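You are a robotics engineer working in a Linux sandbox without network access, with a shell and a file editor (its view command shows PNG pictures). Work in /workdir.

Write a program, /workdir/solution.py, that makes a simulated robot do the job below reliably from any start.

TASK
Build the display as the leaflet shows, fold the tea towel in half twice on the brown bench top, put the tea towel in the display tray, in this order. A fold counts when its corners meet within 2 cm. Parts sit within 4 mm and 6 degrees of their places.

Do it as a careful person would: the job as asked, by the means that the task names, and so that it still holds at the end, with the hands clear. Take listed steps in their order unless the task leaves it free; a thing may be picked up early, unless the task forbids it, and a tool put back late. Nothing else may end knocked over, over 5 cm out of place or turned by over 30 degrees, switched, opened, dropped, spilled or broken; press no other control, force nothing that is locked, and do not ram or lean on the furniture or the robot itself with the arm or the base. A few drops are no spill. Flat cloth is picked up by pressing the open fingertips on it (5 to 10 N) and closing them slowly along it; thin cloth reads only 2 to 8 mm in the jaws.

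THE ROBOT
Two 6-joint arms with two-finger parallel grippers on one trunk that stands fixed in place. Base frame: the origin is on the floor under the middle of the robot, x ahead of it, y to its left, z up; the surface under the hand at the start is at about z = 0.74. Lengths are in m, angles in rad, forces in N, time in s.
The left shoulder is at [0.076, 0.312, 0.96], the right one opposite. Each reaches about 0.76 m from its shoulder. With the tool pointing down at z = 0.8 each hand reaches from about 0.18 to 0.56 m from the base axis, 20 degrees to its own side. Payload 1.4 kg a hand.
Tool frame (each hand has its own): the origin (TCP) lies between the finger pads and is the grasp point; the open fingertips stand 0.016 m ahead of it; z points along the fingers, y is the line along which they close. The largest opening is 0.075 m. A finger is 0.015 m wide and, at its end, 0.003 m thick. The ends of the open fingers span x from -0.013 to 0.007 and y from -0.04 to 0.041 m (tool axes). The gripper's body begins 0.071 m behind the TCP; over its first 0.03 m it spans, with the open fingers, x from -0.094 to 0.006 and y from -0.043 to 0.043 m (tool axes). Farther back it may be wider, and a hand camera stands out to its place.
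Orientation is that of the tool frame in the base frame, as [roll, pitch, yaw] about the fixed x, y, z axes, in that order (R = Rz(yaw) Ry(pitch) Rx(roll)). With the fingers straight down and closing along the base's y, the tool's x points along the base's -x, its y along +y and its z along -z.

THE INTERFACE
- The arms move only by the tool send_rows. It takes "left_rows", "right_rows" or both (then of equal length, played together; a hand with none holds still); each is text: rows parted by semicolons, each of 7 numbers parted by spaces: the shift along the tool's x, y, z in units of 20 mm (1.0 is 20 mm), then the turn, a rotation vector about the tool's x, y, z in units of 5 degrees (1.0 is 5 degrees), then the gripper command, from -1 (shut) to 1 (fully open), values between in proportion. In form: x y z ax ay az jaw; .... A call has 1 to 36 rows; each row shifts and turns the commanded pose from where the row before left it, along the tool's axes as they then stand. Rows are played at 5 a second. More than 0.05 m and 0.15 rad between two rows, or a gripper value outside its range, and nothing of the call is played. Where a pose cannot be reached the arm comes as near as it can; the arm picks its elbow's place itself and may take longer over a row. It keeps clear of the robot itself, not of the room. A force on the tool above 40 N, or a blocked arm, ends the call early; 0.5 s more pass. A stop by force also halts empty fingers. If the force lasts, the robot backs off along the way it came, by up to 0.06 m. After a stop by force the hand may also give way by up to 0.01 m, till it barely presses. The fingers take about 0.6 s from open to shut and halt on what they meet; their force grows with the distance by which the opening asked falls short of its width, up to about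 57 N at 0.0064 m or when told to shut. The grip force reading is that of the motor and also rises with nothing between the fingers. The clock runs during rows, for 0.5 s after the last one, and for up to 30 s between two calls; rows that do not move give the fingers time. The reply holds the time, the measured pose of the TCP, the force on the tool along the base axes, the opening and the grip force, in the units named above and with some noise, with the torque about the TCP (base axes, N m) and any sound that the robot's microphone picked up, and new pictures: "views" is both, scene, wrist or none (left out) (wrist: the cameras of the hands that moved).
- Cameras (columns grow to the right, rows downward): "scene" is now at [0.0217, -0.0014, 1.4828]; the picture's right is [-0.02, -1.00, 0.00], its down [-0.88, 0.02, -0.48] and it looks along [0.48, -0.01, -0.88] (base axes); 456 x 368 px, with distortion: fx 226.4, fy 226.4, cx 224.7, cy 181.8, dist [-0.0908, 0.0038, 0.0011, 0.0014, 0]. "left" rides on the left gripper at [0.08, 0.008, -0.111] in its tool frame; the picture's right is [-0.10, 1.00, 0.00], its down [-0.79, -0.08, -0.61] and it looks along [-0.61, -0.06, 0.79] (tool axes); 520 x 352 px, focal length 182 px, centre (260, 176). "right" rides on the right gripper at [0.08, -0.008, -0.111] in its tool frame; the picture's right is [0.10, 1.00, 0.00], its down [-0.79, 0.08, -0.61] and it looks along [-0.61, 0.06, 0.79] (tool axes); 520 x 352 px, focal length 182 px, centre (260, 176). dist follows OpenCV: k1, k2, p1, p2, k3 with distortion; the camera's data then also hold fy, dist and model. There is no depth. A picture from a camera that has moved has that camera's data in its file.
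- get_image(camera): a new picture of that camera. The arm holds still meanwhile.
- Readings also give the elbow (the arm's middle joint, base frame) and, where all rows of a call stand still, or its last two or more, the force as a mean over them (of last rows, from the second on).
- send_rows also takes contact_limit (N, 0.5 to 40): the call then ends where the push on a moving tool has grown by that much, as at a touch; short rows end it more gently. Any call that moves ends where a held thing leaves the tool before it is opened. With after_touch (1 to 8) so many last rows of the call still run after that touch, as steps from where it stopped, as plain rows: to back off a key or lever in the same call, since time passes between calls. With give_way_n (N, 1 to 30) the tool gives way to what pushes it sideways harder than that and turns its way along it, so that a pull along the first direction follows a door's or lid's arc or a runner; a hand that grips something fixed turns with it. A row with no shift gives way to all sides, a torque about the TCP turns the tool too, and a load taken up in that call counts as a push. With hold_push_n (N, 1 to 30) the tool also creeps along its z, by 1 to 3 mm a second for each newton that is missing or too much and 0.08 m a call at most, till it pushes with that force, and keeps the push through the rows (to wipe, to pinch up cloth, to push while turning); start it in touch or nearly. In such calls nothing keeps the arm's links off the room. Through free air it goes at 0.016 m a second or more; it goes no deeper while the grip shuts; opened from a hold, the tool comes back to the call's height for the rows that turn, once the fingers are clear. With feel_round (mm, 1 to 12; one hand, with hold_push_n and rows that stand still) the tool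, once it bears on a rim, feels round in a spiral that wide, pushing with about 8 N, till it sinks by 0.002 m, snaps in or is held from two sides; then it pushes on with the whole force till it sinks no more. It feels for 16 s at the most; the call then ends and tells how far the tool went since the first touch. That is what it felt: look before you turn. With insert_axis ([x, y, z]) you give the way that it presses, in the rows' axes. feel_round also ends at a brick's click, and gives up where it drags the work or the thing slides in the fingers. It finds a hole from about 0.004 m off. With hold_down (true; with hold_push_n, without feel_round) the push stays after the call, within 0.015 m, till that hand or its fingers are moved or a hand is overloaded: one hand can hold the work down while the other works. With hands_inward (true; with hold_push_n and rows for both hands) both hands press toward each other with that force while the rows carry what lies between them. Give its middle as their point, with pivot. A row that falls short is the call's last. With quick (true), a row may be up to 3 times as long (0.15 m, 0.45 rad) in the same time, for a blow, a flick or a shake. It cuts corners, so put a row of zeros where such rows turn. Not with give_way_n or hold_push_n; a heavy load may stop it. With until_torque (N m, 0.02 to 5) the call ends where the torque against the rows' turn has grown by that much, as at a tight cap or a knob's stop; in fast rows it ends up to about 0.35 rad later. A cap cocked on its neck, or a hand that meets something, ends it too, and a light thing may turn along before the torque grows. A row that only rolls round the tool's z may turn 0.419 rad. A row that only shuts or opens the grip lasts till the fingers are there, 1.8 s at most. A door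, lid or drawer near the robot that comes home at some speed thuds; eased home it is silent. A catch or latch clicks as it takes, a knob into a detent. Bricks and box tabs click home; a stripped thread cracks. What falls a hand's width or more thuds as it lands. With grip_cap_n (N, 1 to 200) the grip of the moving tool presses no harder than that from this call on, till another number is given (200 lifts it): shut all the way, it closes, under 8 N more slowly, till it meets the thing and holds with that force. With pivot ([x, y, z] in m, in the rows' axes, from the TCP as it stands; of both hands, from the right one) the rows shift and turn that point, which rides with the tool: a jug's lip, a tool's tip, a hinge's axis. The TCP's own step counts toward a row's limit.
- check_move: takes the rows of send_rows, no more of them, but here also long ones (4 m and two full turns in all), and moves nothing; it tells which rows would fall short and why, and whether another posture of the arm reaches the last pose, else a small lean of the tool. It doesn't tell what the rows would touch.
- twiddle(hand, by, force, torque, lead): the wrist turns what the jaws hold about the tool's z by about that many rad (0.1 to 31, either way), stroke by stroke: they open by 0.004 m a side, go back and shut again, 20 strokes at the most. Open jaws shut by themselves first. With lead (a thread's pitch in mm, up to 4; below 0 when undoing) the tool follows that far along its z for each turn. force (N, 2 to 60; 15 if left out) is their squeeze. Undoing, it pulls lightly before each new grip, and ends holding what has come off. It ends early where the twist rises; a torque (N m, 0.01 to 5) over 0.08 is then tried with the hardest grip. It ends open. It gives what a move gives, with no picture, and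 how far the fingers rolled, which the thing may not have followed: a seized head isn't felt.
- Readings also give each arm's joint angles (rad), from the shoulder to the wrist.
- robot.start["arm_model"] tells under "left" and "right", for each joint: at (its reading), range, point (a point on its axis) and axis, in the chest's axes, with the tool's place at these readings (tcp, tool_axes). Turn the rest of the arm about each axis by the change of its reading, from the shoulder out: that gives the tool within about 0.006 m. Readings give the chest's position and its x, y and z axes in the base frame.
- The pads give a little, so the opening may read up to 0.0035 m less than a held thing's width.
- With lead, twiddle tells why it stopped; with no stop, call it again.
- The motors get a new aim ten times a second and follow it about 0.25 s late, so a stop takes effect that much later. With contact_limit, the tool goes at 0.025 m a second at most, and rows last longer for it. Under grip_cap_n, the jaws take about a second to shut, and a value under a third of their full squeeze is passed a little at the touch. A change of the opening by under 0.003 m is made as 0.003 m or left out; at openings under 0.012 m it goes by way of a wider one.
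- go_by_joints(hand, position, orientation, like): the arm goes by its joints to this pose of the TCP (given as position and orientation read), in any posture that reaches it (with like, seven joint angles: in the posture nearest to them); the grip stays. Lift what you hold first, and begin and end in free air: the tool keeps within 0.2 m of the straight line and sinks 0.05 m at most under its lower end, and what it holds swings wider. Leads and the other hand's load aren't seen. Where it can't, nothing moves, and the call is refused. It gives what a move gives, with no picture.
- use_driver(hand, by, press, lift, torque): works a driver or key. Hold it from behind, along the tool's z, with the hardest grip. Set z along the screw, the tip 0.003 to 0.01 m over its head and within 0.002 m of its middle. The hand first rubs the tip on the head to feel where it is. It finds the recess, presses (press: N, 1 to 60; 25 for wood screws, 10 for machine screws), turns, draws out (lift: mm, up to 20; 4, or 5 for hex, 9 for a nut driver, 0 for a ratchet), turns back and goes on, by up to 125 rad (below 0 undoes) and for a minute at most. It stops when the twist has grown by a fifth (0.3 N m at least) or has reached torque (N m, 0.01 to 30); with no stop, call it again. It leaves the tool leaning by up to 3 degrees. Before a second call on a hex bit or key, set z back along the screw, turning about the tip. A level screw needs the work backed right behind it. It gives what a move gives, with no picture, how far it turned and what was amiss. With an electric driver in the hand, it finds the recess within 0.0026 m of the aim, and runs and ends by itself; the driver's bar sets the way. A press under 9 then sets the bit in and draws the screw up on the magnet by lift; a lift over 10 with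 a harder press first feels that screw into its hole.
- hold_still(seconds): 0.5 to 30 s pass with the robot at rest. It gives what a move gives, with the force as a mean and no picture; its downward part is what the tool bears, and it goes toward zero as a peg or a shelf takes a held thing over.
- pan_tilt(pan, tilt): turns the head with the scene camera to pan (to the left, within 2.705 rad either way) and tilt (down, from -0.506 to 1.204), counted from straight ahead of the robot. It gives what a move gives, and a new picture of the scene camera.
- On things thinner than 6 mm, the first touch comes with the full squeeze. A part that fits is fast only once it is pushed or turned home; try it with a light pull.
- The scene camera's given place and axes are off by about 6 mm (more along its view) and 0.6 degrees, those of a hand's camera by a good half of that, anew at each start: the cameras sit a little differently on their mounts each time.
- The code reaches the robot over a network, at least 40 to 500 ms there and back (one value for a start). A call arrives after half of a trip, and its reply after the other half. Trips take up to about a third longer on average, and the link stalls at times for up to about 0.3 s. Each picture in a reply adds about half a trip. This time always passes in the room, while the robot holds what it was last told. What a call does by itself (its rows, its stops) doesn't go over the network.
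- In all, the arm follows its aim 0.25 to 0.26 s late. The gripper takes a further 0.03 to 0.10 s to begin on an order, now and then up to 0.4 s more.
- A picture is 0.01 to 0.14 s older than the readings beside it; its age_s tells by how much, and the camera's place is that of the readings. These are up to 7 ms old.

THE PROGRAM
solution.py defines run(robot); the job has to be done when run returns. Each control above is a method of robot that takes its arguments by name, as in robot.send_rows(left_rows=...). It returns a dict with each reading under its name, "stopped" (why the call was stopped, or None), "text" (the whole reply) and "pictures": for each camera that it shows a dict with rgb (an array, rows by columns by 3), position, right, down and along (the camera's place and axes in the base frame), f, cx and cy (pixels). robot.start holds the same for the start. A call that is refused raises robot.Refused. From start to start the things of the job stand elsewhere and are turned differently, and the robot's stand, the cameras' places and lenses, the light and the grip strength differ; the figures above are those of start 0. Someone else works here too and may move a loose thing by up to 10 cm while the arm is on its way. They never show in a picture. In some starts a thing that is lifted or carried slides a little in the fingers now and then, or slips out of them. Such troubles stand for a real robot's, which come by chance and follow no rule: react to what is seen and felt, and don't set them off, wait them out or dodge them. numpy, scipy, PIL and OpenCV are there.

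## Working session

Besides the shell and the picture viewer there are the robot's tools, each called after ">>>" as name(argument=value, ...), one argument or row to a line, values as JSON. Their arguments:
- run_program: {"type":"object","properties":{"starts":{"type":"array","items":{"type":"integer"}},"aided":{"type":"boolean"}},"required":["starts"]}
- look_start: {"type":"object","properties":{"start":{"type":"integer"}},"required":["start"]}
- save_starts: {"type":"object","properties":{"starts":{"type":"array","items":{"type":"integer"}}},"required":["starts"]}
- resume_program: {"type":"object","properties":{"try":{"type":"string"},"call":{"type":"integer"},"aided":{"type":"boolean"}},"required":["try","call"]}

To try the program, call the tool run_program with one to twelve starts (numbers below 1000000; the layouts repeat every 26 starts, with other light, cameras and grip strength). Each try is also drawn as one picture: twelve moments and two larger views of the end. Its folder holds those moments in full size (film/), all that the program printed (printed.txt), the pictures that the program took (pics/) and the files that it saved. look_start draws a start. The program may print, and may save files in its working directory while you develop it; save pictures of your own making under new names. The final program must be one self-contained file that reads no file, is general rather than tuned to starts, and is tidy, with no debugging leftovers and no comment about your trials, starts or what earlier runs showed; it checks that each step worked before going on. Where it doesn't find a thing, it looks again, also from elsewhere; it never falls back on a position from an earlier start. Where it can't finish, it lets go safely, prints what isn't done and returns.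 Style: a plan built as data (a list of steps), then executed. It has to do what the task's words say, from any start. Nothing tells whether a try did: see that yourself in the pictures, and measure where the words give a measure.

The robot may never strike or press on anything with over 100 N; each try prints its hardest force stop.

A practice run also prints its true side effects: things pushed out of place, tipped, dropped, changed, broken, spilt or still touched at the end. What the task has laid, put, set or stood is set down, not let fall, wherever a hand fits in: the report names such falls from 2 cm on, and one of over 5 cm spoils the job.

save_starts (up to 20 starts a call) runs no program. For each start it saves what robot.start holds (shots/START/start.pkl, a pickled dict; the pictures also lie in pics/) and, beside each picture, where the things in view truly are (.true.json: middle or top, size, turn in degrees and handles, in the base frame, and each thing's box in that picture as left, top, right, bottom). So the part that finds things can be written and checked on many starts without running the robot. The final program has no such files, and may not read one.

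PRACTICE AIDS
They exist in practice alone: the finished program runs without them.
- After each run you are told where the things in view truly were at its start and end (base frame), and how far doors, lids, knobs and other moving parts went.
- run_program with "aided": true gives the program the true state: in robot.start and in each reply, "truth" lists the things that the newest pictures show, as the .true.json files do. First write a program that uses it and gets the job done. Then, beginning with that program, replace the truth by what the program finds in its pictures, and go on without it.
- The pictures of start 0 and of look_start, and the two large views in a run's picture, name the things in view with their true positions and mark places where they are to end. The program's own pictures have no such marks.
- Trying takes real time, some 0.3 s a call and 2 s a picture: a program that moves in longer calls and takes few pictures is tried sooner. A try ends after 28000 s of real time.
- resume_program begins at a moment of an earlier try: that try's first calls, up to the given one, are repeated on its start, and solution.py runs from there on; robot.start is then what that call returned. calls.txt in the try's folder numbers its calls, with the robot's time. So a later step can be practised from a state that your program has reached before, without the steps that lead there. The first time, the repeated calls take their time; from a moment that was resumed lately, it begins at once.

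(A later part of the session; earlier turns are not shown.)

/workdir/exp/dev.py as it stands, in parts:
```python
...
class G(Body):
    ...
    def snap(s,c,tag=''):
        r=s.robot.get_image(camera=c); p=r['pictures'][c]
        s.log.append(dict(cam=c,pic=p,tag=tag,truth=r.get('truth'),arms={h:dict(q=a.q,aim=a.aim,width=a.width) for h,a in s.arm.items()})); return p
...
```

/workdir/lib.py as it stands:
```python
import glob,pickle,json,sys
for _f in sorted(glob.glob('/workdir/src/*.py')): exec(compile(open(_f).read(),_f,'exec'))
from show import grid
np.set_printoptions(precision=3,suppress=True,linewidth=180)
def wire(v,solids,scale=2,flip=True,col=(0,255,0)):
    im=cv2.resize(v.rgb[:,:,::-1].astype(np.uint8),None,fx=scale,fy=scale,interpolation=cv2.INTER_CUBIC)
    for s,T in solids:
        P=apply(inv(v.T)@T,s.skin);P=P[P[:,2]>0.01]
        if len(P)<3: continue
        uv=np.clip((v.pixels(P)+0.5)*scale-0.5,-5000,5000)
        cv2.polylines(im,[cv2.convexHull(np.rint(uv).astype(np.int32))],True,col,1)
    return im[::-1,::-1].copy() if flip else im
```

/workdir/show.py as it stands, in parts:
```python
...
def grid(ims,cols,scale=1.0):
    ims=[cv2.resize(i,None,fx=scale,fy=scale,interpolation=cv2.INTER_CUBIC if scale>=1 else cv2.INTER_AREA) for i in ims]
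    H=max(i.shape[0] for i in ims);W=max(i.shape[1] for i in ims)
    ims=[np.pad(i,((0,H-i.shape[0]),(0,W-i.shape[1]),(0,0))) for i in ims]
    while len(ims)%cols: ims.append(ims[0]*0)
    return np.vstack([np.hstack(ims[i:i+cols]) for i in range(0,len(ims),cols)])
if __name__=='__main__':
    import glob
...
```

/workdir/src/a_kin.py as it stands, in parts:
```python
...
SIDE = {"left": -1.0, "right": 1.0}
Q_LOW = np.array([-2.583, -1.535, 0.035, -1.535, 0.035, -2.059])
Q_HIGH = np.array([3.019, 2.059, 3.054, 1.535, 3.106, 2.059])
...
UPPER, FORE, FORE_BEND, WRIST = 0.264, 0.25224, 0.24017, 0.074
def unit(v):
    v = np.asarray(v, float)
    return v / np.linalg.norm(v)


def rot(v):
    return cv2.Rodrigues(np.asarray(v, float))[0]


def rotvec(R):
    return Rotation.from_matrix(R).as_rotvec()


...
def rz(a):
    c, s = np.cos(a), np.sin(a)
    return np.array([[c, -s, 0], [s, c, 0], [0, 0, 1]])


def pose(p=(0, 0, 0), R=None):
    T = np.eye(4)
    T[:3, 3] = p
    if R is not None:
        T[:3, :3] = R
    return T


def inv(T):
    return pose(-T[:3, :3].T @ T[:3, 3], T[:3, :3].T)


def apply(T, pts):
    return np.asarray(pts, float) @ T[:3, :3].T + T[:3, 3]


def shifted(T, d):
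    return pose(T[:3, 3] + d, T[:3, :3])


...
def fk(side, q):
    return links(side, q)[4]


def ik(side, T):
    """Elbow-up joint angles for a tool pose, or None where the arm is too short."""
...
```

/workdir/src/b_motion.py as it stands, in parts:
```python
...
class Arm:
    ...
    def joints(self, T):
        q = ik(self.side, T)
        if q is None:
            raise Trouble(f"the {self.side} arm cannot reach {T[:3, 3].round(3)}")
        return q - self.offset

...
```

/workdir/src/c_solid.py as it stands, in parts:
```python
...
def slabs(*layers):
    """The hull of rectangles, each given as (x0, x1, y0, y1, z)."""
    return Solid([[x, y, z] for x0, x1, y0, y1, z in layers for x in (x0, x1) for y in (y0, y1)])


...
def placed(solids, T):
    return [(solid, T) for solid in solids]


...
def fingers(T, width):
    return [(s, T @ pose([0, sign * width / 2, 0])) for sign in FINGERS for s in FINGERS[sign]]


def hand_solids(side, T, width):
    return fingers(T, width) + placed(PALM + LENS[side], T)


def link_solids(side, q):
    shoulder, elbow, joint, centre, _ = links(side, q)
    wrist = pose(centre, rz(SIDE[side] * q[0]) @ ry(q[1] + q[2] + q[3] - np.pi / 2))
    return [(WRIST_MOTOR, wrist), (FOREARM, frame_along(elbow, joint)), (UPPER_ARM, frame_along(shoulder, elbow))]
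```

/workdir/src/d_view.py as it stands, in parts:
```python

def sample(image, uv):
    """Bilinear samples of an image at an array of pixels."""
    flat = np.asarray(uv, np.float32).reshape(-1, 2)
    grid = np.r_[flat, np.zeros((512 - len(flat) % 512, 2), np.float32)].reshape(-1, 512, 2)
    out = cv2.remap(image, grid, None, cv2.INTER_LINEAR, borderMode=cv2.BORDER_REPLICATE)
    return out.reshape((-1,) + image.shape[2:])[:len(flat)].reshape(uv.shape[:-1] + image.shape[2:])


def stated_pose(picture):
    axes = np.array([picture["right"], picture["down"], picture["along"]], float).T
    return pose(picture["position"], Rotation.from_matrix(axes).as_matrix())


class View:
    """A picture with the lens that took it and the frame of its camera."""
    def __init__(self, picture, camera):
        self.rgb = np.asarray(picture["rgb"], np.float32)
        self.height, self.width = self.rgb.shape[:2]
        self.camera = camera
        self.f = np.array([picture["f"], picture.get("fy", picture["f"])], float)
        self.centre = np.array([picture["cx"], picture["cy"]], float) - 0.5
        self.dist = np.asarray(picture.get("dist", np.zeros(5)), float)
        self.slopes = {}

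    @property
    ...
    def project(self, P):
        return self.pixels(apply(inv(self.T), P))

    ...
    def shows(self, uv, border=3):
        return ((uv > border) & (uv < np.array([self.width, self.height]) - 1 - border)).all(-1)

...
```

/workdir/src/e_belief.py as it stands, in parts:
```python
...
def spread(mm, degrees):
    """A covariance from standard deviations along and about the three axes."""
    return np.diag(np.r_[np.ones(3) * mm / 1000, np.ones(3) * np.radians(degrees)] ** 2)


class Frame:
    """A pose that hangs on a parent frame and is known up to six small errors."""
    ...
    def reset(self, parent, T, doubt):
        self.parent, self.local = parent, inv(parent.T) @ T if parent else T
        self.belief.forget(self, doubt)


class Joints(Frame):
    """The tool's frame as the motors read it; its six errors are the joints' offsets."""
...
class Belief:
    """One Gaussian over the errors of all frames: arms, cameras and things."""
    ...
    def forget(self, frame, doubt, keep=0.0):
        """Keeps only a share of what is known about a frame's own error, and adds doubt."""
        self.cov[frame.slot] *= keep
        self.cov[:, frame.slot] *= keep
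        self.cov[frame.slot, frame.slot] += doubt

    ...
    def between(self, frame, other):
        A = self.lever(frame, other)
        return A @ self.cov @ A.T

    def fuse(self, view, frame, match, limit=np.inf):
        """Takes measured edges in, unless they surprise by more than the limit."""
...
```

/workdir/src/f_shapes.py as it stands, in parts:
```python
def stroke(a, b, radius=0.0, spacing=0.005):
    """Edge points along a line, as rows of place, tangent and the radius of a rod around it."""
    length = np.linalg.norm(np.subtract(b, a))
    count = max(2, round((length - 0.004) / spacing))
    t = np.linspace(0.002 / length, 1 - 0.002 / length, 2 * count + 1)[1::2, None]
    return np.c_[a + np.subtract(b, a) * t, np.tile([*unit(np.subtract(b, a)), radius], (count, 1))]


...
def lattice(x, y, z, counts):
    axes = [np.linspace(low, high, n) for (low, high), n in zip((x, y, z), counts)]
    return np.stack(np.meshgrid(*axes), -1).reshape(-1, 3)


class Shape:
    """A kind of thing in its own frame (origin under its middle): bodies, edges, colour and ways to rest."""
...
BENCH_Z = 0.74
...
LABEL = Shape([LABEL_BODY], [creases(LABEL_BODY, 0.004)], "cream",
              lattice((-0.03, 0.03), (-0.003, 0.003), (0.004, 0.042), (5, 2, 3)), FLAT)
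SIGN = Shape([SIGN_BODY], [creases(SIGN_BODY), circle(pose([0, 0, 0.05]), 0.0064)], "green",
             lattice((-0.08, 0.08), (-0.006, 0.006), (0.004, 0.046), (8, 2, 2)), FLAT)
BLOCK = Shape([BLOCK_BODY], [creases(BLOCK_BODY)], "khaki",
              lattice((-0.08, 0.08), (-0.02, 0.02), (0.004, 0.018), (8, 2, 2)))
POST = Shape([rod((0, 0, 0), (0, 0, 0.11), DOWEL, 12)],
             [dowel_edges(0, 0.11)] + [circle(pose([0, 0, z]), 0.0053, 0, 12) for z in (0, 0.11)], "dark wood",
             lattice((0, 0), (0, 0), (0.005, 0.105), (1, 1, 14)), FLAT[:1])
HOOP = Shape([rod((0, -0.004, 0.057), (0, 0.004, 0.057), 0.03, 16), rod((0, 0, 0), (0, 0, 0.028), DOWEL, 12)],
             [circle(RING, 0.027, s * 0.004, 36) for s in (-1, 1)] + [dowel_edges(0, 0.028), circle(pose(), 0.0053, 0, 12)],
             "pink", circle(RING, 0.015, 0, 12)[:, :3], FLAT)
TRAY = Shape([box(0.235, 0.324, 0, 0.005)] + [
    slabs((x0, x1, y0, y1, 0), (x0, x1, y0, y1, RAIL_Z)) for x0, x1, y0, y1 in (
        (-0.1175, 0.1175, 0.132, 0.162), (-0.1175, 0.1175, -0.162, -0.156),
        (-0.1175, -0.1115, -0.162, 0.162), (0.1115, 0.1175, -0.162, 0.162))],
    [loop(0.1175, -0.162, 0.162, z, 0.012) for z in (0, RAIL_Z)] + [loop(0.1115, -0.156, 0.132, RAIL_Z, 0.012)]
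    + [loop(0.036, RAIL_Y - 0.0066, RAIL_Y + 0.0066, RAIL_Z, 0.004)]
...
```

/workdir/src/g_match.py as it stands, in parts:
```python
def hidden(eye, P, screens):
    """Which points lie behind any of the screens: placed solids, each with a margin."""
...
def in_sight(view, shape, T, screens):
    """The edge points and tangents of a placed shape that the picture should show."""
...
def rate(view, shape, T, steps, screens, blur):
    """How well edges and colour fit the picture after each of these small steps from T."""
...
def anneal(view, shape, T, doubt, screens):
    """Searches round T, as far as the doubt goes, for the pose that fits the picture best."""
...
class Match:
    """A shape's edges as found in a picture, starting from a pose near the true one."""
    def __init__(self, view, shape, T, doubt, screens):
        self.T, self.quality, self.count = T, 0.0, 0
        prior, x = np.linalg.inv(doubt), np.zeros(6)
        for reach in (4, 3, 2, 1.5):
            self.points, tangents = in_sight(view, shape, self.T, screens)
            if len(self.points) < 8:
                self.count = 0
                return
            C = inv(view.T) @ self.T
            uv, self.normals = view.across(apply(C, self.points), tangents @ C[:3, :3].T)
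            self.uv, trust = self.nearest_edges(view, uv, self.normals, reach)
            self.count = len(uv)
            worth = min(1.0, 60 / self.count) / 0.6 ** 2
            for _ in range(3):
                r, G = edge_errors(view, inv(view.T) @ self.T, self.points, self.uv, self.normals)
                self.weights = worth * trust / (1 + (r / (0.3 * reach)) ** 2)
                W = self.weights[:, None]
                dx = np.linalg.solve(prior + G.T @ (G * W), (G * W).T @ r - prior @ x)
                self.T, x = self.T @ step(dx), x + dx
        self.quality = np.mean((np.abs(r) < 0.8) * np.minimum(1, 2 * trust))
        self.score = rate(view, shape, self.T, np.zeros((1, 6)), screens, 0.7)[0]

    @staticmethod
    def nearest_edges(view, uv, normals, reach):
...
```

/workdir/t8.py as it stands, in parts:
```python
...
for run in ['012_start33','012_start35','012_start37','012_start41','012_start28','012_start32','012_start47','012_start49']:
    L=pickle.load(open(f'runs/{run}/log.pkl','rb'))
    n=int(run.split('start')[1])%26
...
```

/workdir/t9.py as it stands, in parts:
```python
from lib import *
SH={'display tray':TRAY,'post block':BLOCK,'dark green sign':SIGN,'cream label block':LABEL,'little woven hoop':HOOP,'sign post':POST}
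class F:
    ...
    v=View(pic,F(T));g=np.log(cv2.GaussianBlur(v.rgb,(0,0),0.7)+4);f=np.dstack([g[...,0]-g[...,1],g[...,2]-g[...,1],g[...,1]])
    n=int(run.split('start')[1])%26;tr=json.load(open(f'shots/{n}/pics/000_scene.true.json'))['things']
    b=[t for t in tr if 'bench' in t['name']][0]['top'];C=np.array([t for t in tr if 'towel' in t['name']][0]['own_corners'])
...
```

View /workdir/v/a.png

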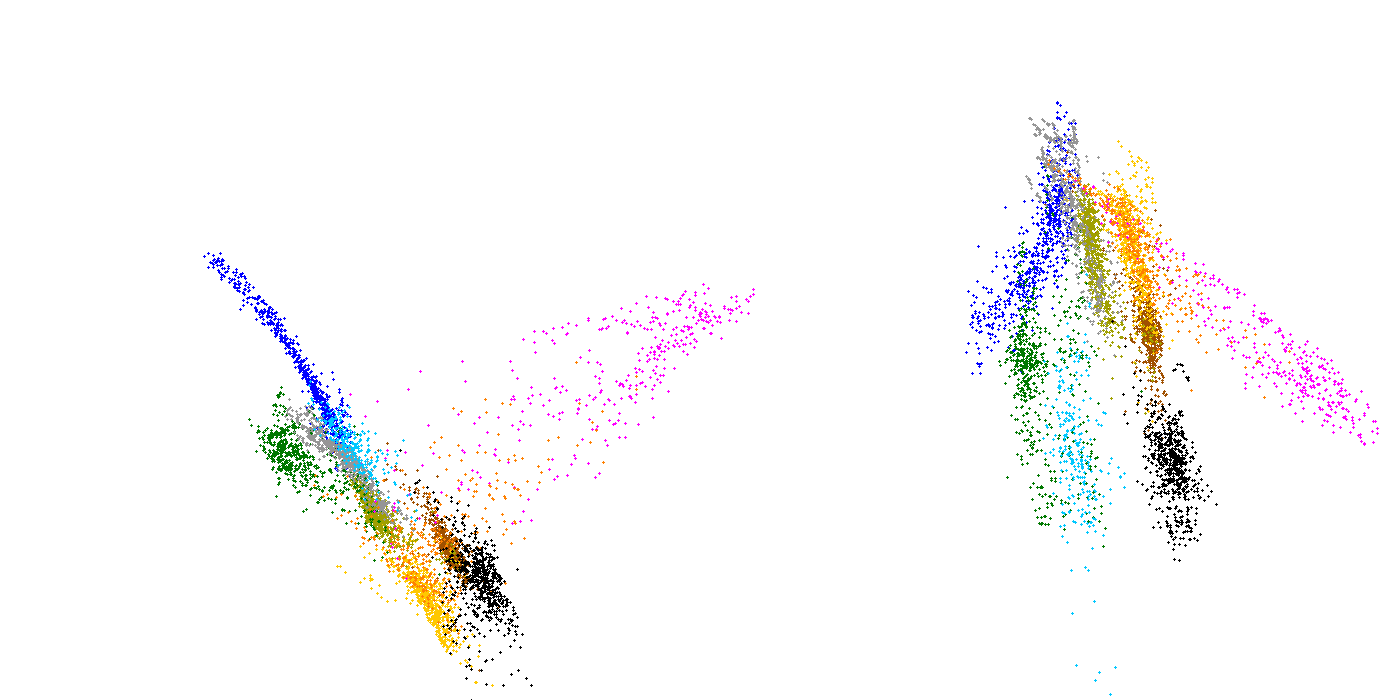

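```bash
cd /workdir && mkdir -p old && cp src/a_kin.py src/b_motion.py old/ && rm src/b_motion.py && cat >> src/a_kin.py <<'E'


def blend(A, B, t):
    R = rot(rotvec(B[:3, :3] @ A[:3, :3].T) * t) @ A[:3, :3]
    return pose(A[:3, 3] + (B[:3, 3] - A[:3, 3]) * t, R)


def gap(A, B):
    """Distance and angle between two poses."""
    return np.linalg.norm(A[:3, 3] - B[:3, 3]), np.linalg.norm(rotvec(A[:3, :3].T @ B[:3, :3]))


def line(A, B, stride=0.025, turn=0.1):
    d, a = gap(A, B)
    n = max(1, int(np.ceil(max(d / stride, a / turn))))
    return [blend(A, B, (k + 1) / n) for k in range(n)]


def heading_of(v):
    return np.arctan2(v[1], v[0])
E
python3 - <<'E'
s=open('/workdir/src/d_view.py').read()
s=s.replace('''def sample(image''','''# Colours against the bench's own, as means and widths of blueness, pinkness and log brightness.
COLOURS = {
    "bench": ((0.02, 0.0, 0.03), (0.09, 0.04, 0.22)),
    "pine": ((-0.04, -0.17, 0.42), (0.10, 0.06, 0.22)),
    "khaki": ((0.27, -0.10, 0.35), (0.08, 0.04, 0.25)),
    "cream": ((0.50, -0.03, 0.65), (0.11, 0.05, 0.28)),
    "green": ((0.60, -0.16, -0.28), (0.12, 0.06, 0.35)),
    "dark wood": ((-0.13, 0.0, -0.67), (0.13, 0.07, 0.2)),
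    "pink": ((0.05, 0.85, -0.15), (0.2, 0.3, 0.35)),
    "blue": ((0.95, 0.10, 0.35), (0.22, 0.08, 0.3)),
    "grey": ((0.52, 0.02, -0.6), (0.12, 0.05, 0.35)),
}


def sample(image''')
s=s.replace("        self.slopes = {}\n","        self.slopes, self.tints, self.shades = {}, {}, None\n")
s+='''
    def tones(self):
        """Blueness, pinkness and log brightness of each pixel against the bench's."""
        if self.shades is None:
            r, g, b = np.moveaxis(np.log(cv2.GaussianBlur(self.rgb, (0, 0), 0.7) + 4), -1, 0)
            tones = np.dstack([b - r, r + b - 2 * g, g])
            uv = self.project(lattice((0.2, 0.9), (-0.7, 0.7), (BENCH_Z, BENCH_Z), (70, 140, 1)))
            seen = sample(tones, uv[self.shows(uv)])
            wood = np.array([-0.73, -0.01, 4.55], np.float32)
            for width in (0.09, 0.06):
                brown = (np.abs(seen - wood) < (0.22, width, 0.7)).all(1)
                if brown.sum() > 40:
                    wood = np.median(seen[brown], 0)
            self.shades = tones - wood
        return self.shades

    def tint(self, colour):
        """For each pixel, how likely it has this colour rather than another."""
        if not self.tints:
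            odds = {name: (1 + (((self.tones() - np.float32(mean)) / np.float32(width)) ** 2).sum(-1) / 8) ** -5.5
                    for name, (mean, width) in COLOURS.items()}
            total = sum(odds.values()) + 0.004
            self.tints = {name: value / total for name, value in odds.items()}
        return self.tints[colour]
'''
open('/workdir/src/d_view.py','w').write(s)
s=open('/workdir/src/f_shapes.py').read()
s+='''LEAFLET = Shape([slabs((-0.21, 0.21, -0.097, 0.097, 0), (-0.21, 0.21, -0.004, 0.004, 0.265))],
                [stroke((-0.21, -0.097, 0), (0.21, -0.097, 0), 0, 0.01)]
                + [stroke((x, -0.097, 0), (x, -0.05, 0.13)) for x in (-0.21, 0.21)], "cream",
                np.vstack([lattice((-0.2, 0.2), (y, y), (z, z), (12, 1, 1)) for y, z in ((-0.09, 0.02), (-0.07, 0.07))]))
BEAM = [(slabs((-0.12, 0.158, -0.42, 0.42, 0.815), (-0.12, 0.158, -0.42, 0.42, 0.892)), pose()),
        (rod((-0.03, 0, 0.89), (-0.03, 0, 1.45), 0.05), pose())]
'''
open('/workdir/src/f_shapes.py','w').write(s)
E
cat > src/h_rig.py <<'E'


OPENING = 0.075
DEAD_BAND = np.radians([[-0.38, -1.45, -0.9, -0.9, -0.7, -0.7], [0.35, 1.2, 0.6, 0.7, 0.6, 0.65]])
SLACK = spread(2.0, 0.5)


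class Trouble(Exception):
    """A step did not work out."""


def jaw_for(width):
    return float(np.clip(2 * width / OPENING - 1, -1, 1))


def motor_pose(reply, side):
    return pose(reply[side + "_position"], Rotation.from_euler("xyz", reply[side + "_orientation"]).as_matrix())


class Arm:
    """One arm: what its motors report, the aim that it was last given, and its calibrated frames."""

    def __init__(self, side, belief, start):
        self.side, self.belief = side, belief
        self.joints = Joints(belief, side, np.zeros(6))
        self.hand = Frame(belief, self.joints, pose(), SLACK)
        mount = inv(motor_pose(start, side)) @ stated_pose(start["pictures"][side])
        self.camera = Frame(belief, self.hand, mount, spread(3.0, 0.4))
        self.read(start)
        self.aim, self.aim_known, self.jaw = self.q, True, 1.0
        self.band, self.way = DEAD_BAND.copy(), np.zeros(6)

    @property
    def q(self):
        return self.joints.q

    @property
    def tool(self):
        return self.hand.T

    def read(self, reply):
        """Takes new readings; the farther the arm has gone, the less is known of its slack."""
        q = np.delete(np.array(reply[self.side + "_joint angles"], float), 2)
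        finer = ik(self.side, motor_pose(reply, self.side))
        if finer is not None and np.abs(finer - q).max() < 0.004:
            q = finer
        gone = np.linalg.norm(q - self.q)
        if gone > 0.003:
            keep = np.exp(-gone / 0.7)
            self.hand.local = blend(pose(), self.hand.local, keep)
            self.belief.forget(self.hand, SLACK * (1.02 - keep ** 2), keep)
        self.joints.q = q
        self.width = reply[self.side + "_gripper_width"]
        self.force = np.array(reply[self.side + "_contact_force"])

    def solve(self, T):
        """The motor readings at which the tool truly stands at T, or None."""
        q = ik(self.side, T @ inv(self.hand.local))
        return None if q is None else q - self.joints.local

    def need(self, T):
        q = self.solve(T)
        if q is None:
            raise Trouble(f"the {self.side} arm cannot reach {T[:3, 3].round(3)}")
        return q

    def ease(self, T):
        """How far (rad) the arm stays from its limits and from full stretch with the tool at T."""
        q = self.solve(T)
        if q is None:
            return -1.0
        return min((q - Q_LOW).min(), (Q_HIGH - q).min(), 0.5 * (q[2] - FORE_BEND - 0.15))

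    def tool_at(self, q):
        return fk(self.side, q + self.joints.local) @ self.hand.local

    def aims_for(self, qs):
        """Aims that lead each joint by its friction band, so that the arm itself follows qs."""
        aims, here, self.way = [], self.q, np.zeros(6)
        idle = np.radians(0.12)
        lead = np.clip(self.aim - self.q, self.band[0] + idle, self.band[1] - idle)
        for q in qs:
            going = np.abs(q - here) > np.radians(0.07)
            self.way = np.where(going, np.sign(q - here), self.way)
            here = np.where(going, q, here)
            aims.append(here + np.where(self.way == 0, lead, np.where(self.way > 0, self.band[1], self.band[0])))
        return aims

    def learn(self):
        """After a move through free air, the lead of each joint that was to move shows its band's edge."""
        for edge, way in enumerate((-1, 1)):
            change = np.where(self.way == way, self.aim - self.q - self.band[edge], 0)
            self.band[edge] += change
            self.band[1 - edge] += 0.4 * change
        self.band = np.clip(self.band, DEAD_BAND - np.radians(0.9), DEAD_BAND + np.radians(0.9))


class Rig:
    """Both arms and the calls that move them."""

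    def __init__(self, robot, belief):
        self.robot = robot
        self.arm = {side: Arm(side, belief, robot.start) for side in SIDE}
        self.stopped, self.text = None, ""

    def take(self, reply):
        for arm in self.arm.values():
            arm.read(reply)
        self.stopped, self.text = reply["stopped"], reply["text"]
        return reply

    def rows_for(self, aims, jaws):
        """Joint aims and jaw commands, cut into steps that the robot accepts."""
        count = max(len(a) for a in aims.values())
        tracks, rows = {}, {side: [] for side in aims}
        for side, a in aims.items():
            arm = self.arm[side]
            j = list(jaws.get(side, [arm.jaw]))
            tracks[side] = [np.r_[arm.aim, arm.jaw]] + [np.r_[a[min(k, len(a) - 1)], j[min(k, len(j) - 1)]]
                                                        for k in range(count)]
        for k in range(count):
            gaps = [gap(fk(side, t[k]), fk(side, t[k + 1])) for side, t in tracks.items()]
            parts = 1 + int(max(max(d / 0.042, a / 0.13) for d, a in gaps))
            for side, t in tracks.items():
                rows[side] += list(np.linspace(t[k], t[k + 1], parts + 1)[1:])
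        return rows

    def play(self, aims, jaws=None, **options):
        """Sends joint aims, one list per arm. Returns whether all of them were played."""
        rows = self.rows_for(aims, jaws or {})
        for first in range(0, len(rows[next(iter(rows))]), 36):
            text = {}
            for side in rows:
                poses = [fk(side, self.arm[side].aim)] + [fk(side, row) for row in rows[side][first:first + 36]]
                lines = []
                for A, B, row in zip(poses, poses[1:], rows[side][first:]):
                    D = inv(A) @ B
                    numbers = [*(D[:3, 3] / 0.02), *(rotvec(D[:3, :3]) / np.radians(5)), np.clip(row[6], -1, 1)]
                    lines.append(" ".join(f"{v:.5f}" for v in numbers))
                text[side + "_rows"] = "; ".join(lines)
            self.take(self.robot.send_rows(**text, **options))
            for side in rows:
                arm, last = self.arm[side], rows[side][first:first + 36][-1]
                arm.aim, arm.jaw = last[:6], last[6]
                if self.stopped or "hold_push_n" in options:
                    arm.aim, arm.aim_known = arm.q, False
            if self.stopped:
                return False
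        return True

    def resync(self, side):
        """Gives the arm its own place as its aim, after a call that left the aim unknown."""
        arm = self.arm[side]
        q, M = arm.q, fk(side, arm.q)
        angles = Rotation.from_matrix(M[:3, :3]).as_euler("xyz")
        self.take(self.robot.go_by_joints(hand=side, position=M[:3, 3].tolist(), orientation=angles.tolist(),
                                          like=np.insert(q, 2, 0.0).tolist()))
        arm.aim, arm.aim_known, arm.band = q, True, DEAD_BAND.copy()

    def track(self, paths, jaws=None, free=True, **options):
        """Moves the arms through lists of joint angles; `free` says that they touch nothing."""
        aims = {side: self.arm[side].aims_for(qs) for side, qs in paths.items()}
        done = self.play({side: a + a[-1:] for side, a in aims.items()}, jaws, **options)
        if done and free:
            for side in paths:
                self.arm[side].learn()
        return done

    def follow(self, paths, **options):
        """Moves the tools through lists of poses."""
        return self.track({side: [self.arm[side].need(T) for T in poses] for side, poses in paths.items()}, **options)

    def move(self, side, T, stride=0.02, turn=0.1, **options):
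        return self.follow({side: line(self.arm[side].tool, T, stride, turn)}, **options)

    def settle(self, goals, within=0.001, tries=4):
        """Corrects small misses of the tools in free air."""
        for _ in range(tries):
            off = {side: [T] for side, T in goals.items() if np.dot(gap(self.arm[side].tool, T), (1, 0.06)) > within}
            if not off:
                return
            self.follow(off)

    def set_jaws(self, widths, rows=1, rest=3, **options):
        jaws = {s: np.linspace(self.arm[s].jaw, jaw_for(w), rows + 1)[1:] for s, w in widths.items()}
        return self.play({s: [self.arm[s].aim] * (rows + rest) for s in widths}, jaws, **options)
E
cat > src/i_world.py <<'E'


STANDING = spread(np.array([12, 12, 0.7]), np.array([0.3, 0.3, 6]))
SEATED = spread(np.array([0.6, 0.6, 0.6]), np.array([1.2, 1.2, 4]))
FINGERTIP = np.array([0.004, 0.001, 0.016])


class Thing(Frame):
    """A rigid thing in the room."""

    def __init__(self, belief, name, shape):
        super().__init__(belief, None, pose(), STANDING)
        self.name, self.shape, self.known = name, shape, False

    @property
    def solids(self):
        return placed(self.shape.solids, self.T) if self.known else []

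    @property
    def middle(self):
        return apply(self.T, self.shape.middle)


def resting_doubt(rest, doubt=STANDING):
    """The doubt about a thing that rests on the bench, in its own axes."""
    turn = np.kron(np.eye(2), rest[:3, :3])
    return turn.T @ doubt @ turn


class Sighting:
    """Points of a frame and the pixels at which they were seen."""

    def __init__(self, points, uv):
        self.points, self.uv = np.repeat(points, 2, 0), np.repeat(uv, 2, 0)
        self.normals, self.weights = np.tile(np.eye(2), (len(uv), 1)), np.full(2 * len(uv), 1 / 0.4 ** 2)


class World:
    """What is known of the robot and the things around it, and how pictures add to that."""

    def __init__(self, robot):
        self.belief = Belief()
        self.rig = Rig(robot, self.belief)
        self.arm = self.rig.arm
        self.neck = Frame(self.belief, None, stated_pose(robot.start["pictures"]["scene"]), spread(0.5, 0.05))
        self.head = Frame(self.belief, self.neck, pose(), spread(np.array([6, 6, 10]), 0.6))
        self.things = [Thing(self.belief, name, shape) for name, shape in (
            ("leaflet", LEAFLET), ("tray", TRAY), ("post block", BLOCK), ("sign", SIGN), ("label", LABEL),
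            ("hoop", HOOP), ("first post", POST), ("second post", POST))]
        self.leaflet, self.tray, self.block, self.sign, self.label, self.hoop, *self.posts = self.things

    def picture(self, camera):
        picture = self.rig.robot.get_image(camera=camera)["pictures"][camera]
        return View(picture, self.head if camera == "scene" else self.arm[camera].camera)

    def turn_head(self, pan, tilt):
        picture = self.rig.take(self.rig.robot.pan_tilt(pan=pan, tilt=tilt))["pictures"]["scene"]
        self.neck.local = stated_pose(picture)
        return View(picture, self.head)

    def arm_solids(self, side):
        arm = self.arm[side]
        return hand_solids(side, arm.tool, arm.width) + link_solids(side, arm.q + arm.joints.local)

    def screens(self, view, thing=None):
        """Everything that can hide a thing in this view."""
        out = [(s, T, 0.001) for other in self.things if other is not thing for s, T in other.solids]
        out += [(s, T, 0.004) for s, T in BEAM[:1]]
        for side, arm in self.arm.items():
            if view.camera is arm.camera:
                out += [(s, T, 0.002) for s, T in fingers(arm.tool, arm.width) + placed(PALM, arm.tool)]
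            else:
                out += [(s, T, 0.004) for s, T in self.arm_solids(side)]
        return out

    def sight_fingertips(self, side):
        """Calibrates where the hand's camera sits from its open fingertips before a light wall."""
        arm, view = self.arm[side], self.picture(side)
        tips = np.array([FINGERTIP * (1, s, 1) + (0, s * arm.width / 2, 0) for s in (-1, 1)])
        grey, found = view.rgb.mean(2), []
        offsets = np.stack(np.meshgrid(*[np.arange(-14, 14, 0.25)] * 2), -1)
        for tip in tips:
            guess, back = view.project(apply(arm.tool, [tip, tip - (0.01, 0, 0.02)]))
            patch = sample(grey, guess + offsets)
            labels, _ = ndimage.label(patch < (np.percentile(patch, 3) + np.percentile(patch, 70)) / 2)
            finger = offsets[labels == 1 + np.bincount(labels.ravel(), minlength=2)[1:].argmax()]
            if not len(finger):
                return False
            reach = finger @ unit(guess - back)
            found.append(guess + finger[reach > reach.max() - 0.6].mean(0))
        return self.belief.fuse(view, arm.hand, Sighting(tips, np.array(found)), 20)

    def see(self, view, thing):
        """Refines the pose of a thing near where it is believed. Returns whether it was recognised."""
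        screens = self.screens(view, thing)
        if not thing.known or len(in_sight(view, thing.shape, thing.T, screens)[0]) < 15:
            return False
        doubt = self.belief.between(thing, view.camera) + spread(0.7, 0.4)
        match = Match(view, thing.shape, anneal(view, thing.shape, thing.T, 2 * doubt, screens), doubt, screens)
        self.last = match
        if not match.good:
            return False
        if not self.belief.fuse(view, thing, match, 35):
            self.belief.forget(thing, 9 * doubt)
            self.belief.fuse(view, thing, match)
        return True

    def seeds(self, view, thing, rest, near, radius):
        """Spots on the bench where the picture has the colour of a thing that rests this way."""
        shape, cell = thing.shape, 0.005
        z = BENCH_Z + apply(rest, shape.middle)[2]
        xs, ys = np.arange(0.12, 0.95, cell), np.arange(-0.85, 0.85, cell)
        P = np.stack(np.meshgrid(xs, ys, [z], indexing="ij"), -1).reshape(-1, 3)
        uv = view.project(P)
        tint = sample(view.tint(shape.colour), uv) * view.shows(uv) * (np.linalg.norm(P[:, :2] - near[:2], axis=1) < radius)
        some = np.nonzero(tint > 0.1)[0]
        tint[some[hidden(view.T[:3, 3], P[some], self.screens(view, thing))]] = 0
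        smooth = ndimage.gaussian_filter(tint.reshape(len(xs), len(ys)), 0.17 * np.ptp(shape.corners, axis=0).max() / cell)
        peaks = np.nonzero(((smooth == ndimage.maximum_filter(smooth, 5)) & (smooth > 0.03)).ravel())[0]
        return P[peaks[np.argsort(-smooth.ravel()[peaks])[:6]]]

    def find(self, view, thing, near, radius, any_way=False):
        """Searches a part of the bench for a thing. Returns whether it was found."""
        shape, screens, guesses = thing.shape, self.screens(view, thing), []
        size = np.ptp(shape.corners, axis=0).max()
        shifts = lattice((-0.12 * size, 0.12 * size), (-0.12 * size, 0.12 * size), (0, 0), (7, 7, 1))
        for rest in shape.rests if any_way else shape.rests[:1]:
            for seed in self.seeds(view, thing, rest, near, radius):
                tries = []
                for yaw in np.radians(np.arange(0, 360, 12)):
                    T = pose(R=rz(yaw)) @ rest
                    T = shifted(T, seed - apply(T, shape.middle))
                    scores = rate(view, shape, T, np.c_[shifts @ T[:3, :3], 0 * shifts], screens, 2.0)
                    tries.append((scores.max(), shifted(T, shifts[scores.argmax()]), rest))
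                guesses += sorted(tries, key=lambda guess: -guess[0])[:3]
        best = None
        for _, T, rest in sorted(guesses, key=lambda guess: -guess[0])[:6]:
            doubt = resting_doubt(rest, STANDING + spread(np.array([30, 30, 0]) * size, 0.5))
            T = anneal(view, shape, T, doubt, screens)
            half_turn = pose(T[:3, 3]) @ pose(R=rz(np.pi)) @ pose(-T[:3, 3])
            for start in (T, half_turn @ T) if shape is TRAY else (T,):
                match = Match(view, shape, start, doubt, screens)
                if match.good and (best is None or match.score > best[0].score):
                    best = match, doubt
        if best is None:
            return False
        self.last = best[0]
        thing.reset(None, best[0].T, best[1])
        thing.known = True
        self.belief.fuse(view, thing, best[0])
        return True
E
python3 - <<'E'
s=open('/workdir/src/g_match.py').read()
s=s.replace("self.T, self.quality, self.count = T, 0.0, 0","self.T, self.quality, self.count, self.score, self.good = T, 0.0, 0, 0.0, False")
s=s.replace("screens, 0.7)[0]\n","screens, 0.7)[0]\n        self.good = self.count >= 15 and self.quality > 0.45 and self.score > 0.6\n")
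open('/workdir/src/g_match.py','w').write(s)
E
cat > t10.py <<'E'
from lib import *
NAME={'leaflet':'display leaflet','tray':'display tray','post block':'post block','sign':'dark green sign','label':'cream label block'}
class R: pass
def world(n,L,k):
    r=R();r.start=pickle.load(open(f'shots/{n}/start.pkl','rb'))
    if L:
        e=L[k];r.start['pictures']['scene']=e['pic']
    w=World(r)
    if L:
        for h in SIDE: w.arm[h].joints.q=e['arms'][h]['q']
    return w,r
ims=[]
if __name__=='__main__':
  for run in sorted(glob.glob('runs/012*'))+sorted(glob.glob('runs/007*')):
    L=pickle.load(open(f'{run}/log.pkl','rb'));n=int(run.split('start')[1])%26
    k=[e['cam'] for e in L].index('scene')
    w,r=world(n,L,k);v=View(L[k]['pic'],w.head);txt=''
    tr={t['name']:t for t in json.load(open(f'shots/{n}/pics/000_scene.true.json'))['things'] if 'centre' in t}
    t0=time.time()
    for th in w.things[:5]:
        ok=w.find(v,th,np.array([0.5,0]),0.9);t=tr.get(NAME[th.name])
        txt+=' %s '%th.name[:4]+('NO' if not ok else 'q%.2f s%.2f'%(w.last.quality,w.last.score))
        if ok and t:
            d=np.degrees(heading_of(th.T[:3,0]))-t['yaw'];p=360 if th is w.tray else 180
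            txt+=' %.0fmm %.0f'%(np.linalg.norm(th.middle[:2]-t['centre'][:2])*1000,(d+p/2)%p-p/2)
    print(n,txt,'%.1fs'%(time.time()-t0))
    ims.append(wire(v,[s for th in w.things for s in th.solids]+BEAM[:1],1,False)[20:280])
  cv2.imwrite('v/a.png',grid(ims,3,1.1))
E
python3 t10.py
```

```text
2  leaf q1.00 s1.55 tray q0.86 s1.48 8mm 0 post q0.60 s0.94 10mm -0 sign q0.72 s1.14 8mm 0 labe NO 4.1s
6  leaf q1.00 s1.58 tray q0.63 s1.37 18mm 1 post q0.75 s1.13 10mm 0 sign q0.94 s1.37 9mm 1 labe q0.49 s1.01 231mm -51 4.0s
7  leaf q1.00 s1.59 tray q0.76 s1.52 7mm -0 post q0.76 s1.17 5mm -0 sign q0.74 s1.24 4mm -0 labe q0.81 s1.47 7mm 1 3.8s
9  leaf q1.00 s1.61 tray q0.73 s1.46 4mm -1 post q0.83 s1.16 4mm -0 sign q0.97 s1.29 2mm -0 labe NO 3.7s
11  leaf q1.00 s1.61 tray q0.67 s1.49 11mm -0 post q0.66 s1.09 18mm -1 sign q0.93 s1.32 12mm -0 labe NO 3.9s
15  leaf q1.00 s1.62 tray q0.63 s1.35 6mm -0 post q0.80 s1.08 5mm -0 sign q0.83 s0.96 6mm 0 labe NO 3.7s
21  leaf q1.00 s1.55 tray q0.72 s1.29 10mm -1 post q0.80 s1.18 14mm 0 sign q0.89 s1.31 13mm -0 labe q0.52 s1.27 734mm 9 3.7s
23  leaf q1.00 s1.40 tray q0.73 s1.33 14mm -0 post q0.75 s1.18 7mm -0 sign q0.80 s1.21 5mm -0 labe q0.51 s0.98 300mm -74 4.0sTraceback (most recent call last):
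  File "/workdir/t10.py", line 17, in <module>
    w,r=world(n,L,k);v=View(L[k]['pic'],w.head);txt=''
        ~~~~~^^^^^^^
  File "/workdir/t10.py", line 10, in world
    for h in SIDE: w.arm[h].joints.q=e['arms'][h]['q']
                                     ~~~~~~~~~~~~^^^^^
TypeError: tuple indices must be integers or slices, not str
```

View /workdir/v/a.png

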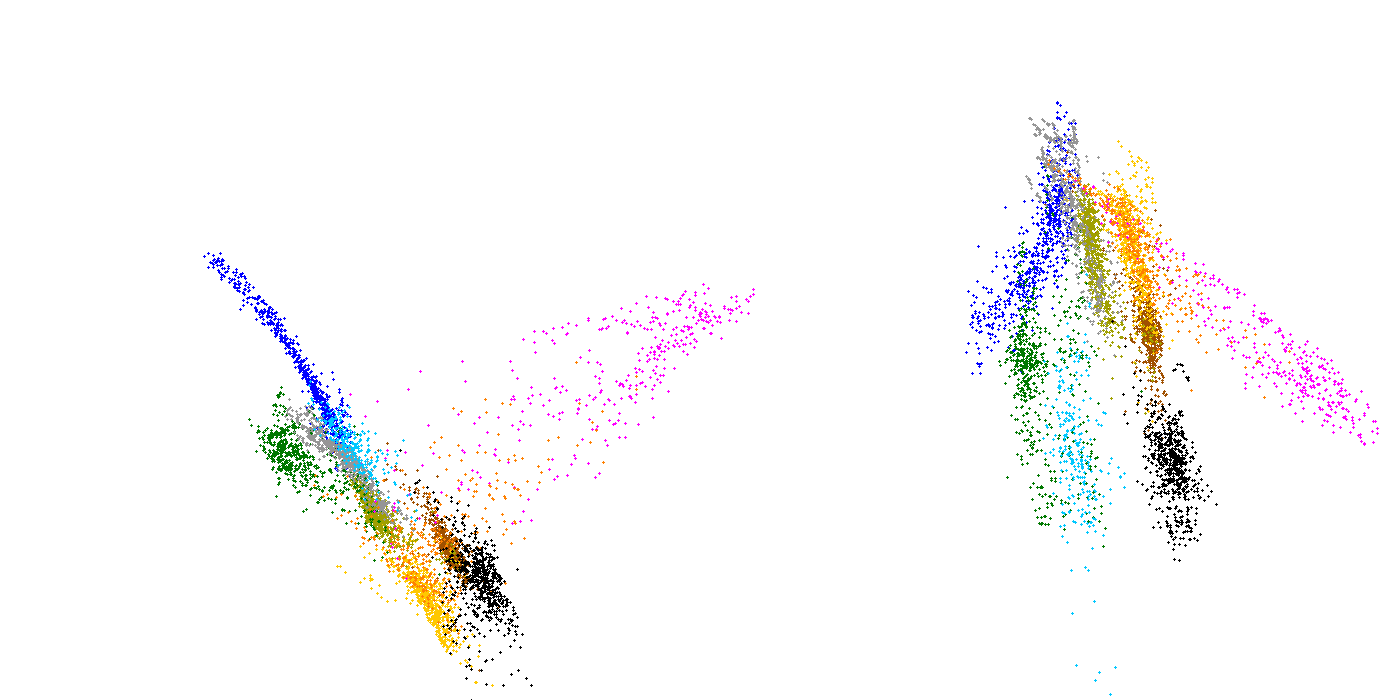

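```bash
cd /workdir && python3 - <<'E'
s=open('/workdir/src/i_world.py').read()
a=s.index("        tint = sample(view.tint(shape.colour)");b=s.index("    def find(")
s=s[:a]+'''        tint, blue = (sample(view.tint(colour), uv) * view.shows(uv) for colour in (shape.colour, "blue"))
        some = np.nonzero(tint > 0.1)[0]
        tint[some[hidden(view.T[:3, 3], P[some], self.screens(view, thing))]] = 0
        size = 0.15 * np.ptp(shape.corners, axis=0).max() / cell
        blobs = (ndimage.gaussian_filter((tint - blue).reshape(len(xs), -1), size)
                 - ndimage.gaussian_filter(tint.reshape(len(xs), -1), 2.5 * size))
        peaks = ((blobs == ndimage.maximum_filter(blobs, 7)) & (blobs > 0.02)).ravel()
        peaks = np.nonzero(peaks & (np.linalg.norm(P[:, :2] - near[:2], axis=1) < radius))[0]
        return P[peaks[np.argsort(-blobs.ravel()[peaks])[:6]]]

'''+s[b:]
open('/workdir/src/i_world.py','w').write(s)
E
sed -i "s/+sorted(glob.glob('runs\/007\*'))//" t10.py; python3 t10.py
```

```text
2  leaf q1.00 s1.44 tray q0.86 s1.48 9mm 0 post q0.59 s0.94 10mm -0 sign q0.72 s1.14 9mm 0 labe q0.77 s1.45 11mm 1 3.8s
6  leaf q1.00 s1.50 tray q0.63 s1.38 18mm 1 post q0.75 s1.13 10mm 0 sign q0.94 s1.37 9mm 1 labe q0.89 s1.49 12mm -1 4.0s
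7  leaf q1.00 s1.57 tray q0.75 s1.51 7mm -0 post q0.76 s1.17 5mm -0 sign q0.74 s1.24 5mm -0 labe q0.81 s1.47 6mm 1 3.6s
9  leaf q1.00 s1.47 tray q0.74 s1.46 3mm -1 post q0.83 s1.16 4mm -0 sign q0.97 s1.29 2mm -0 labe q0.96 s1.51 4mm 0 3.7s
11  leaf q0.85 s1.44 tray q0.69 s1.48 11mm 0 post q0.66 s1.09 18mm -1 sign q0.93 s1.32 12mm -0 labe q0.48 s1.16 782mm -46 3.7s
15  leaf q1.00 s1.53 tray q0.63 s1.35 6mm -0 post q0.80 s1.08 5mm -0 sign q0.83 s0.96 6mm 0 labe q0.78 s1.52 4mm 1 4.0s
21  leaf q1.00 s1.54 tray q0.73 s1.29 9mm -1 post q0.81 s1.18 13mm 0 sign q0.89 s1.32 12mm -0 labe q1.00 s1.35 13mm 0 4.0s
23  leaf q0.56 s1.01 tray q0.72 s1.33 14mm -1 post q0.76 s1.17 8mm -0 sign q0.79 s1.21 6mm -0 labe q0.95 s1.45 8mm 0 4.2s
```

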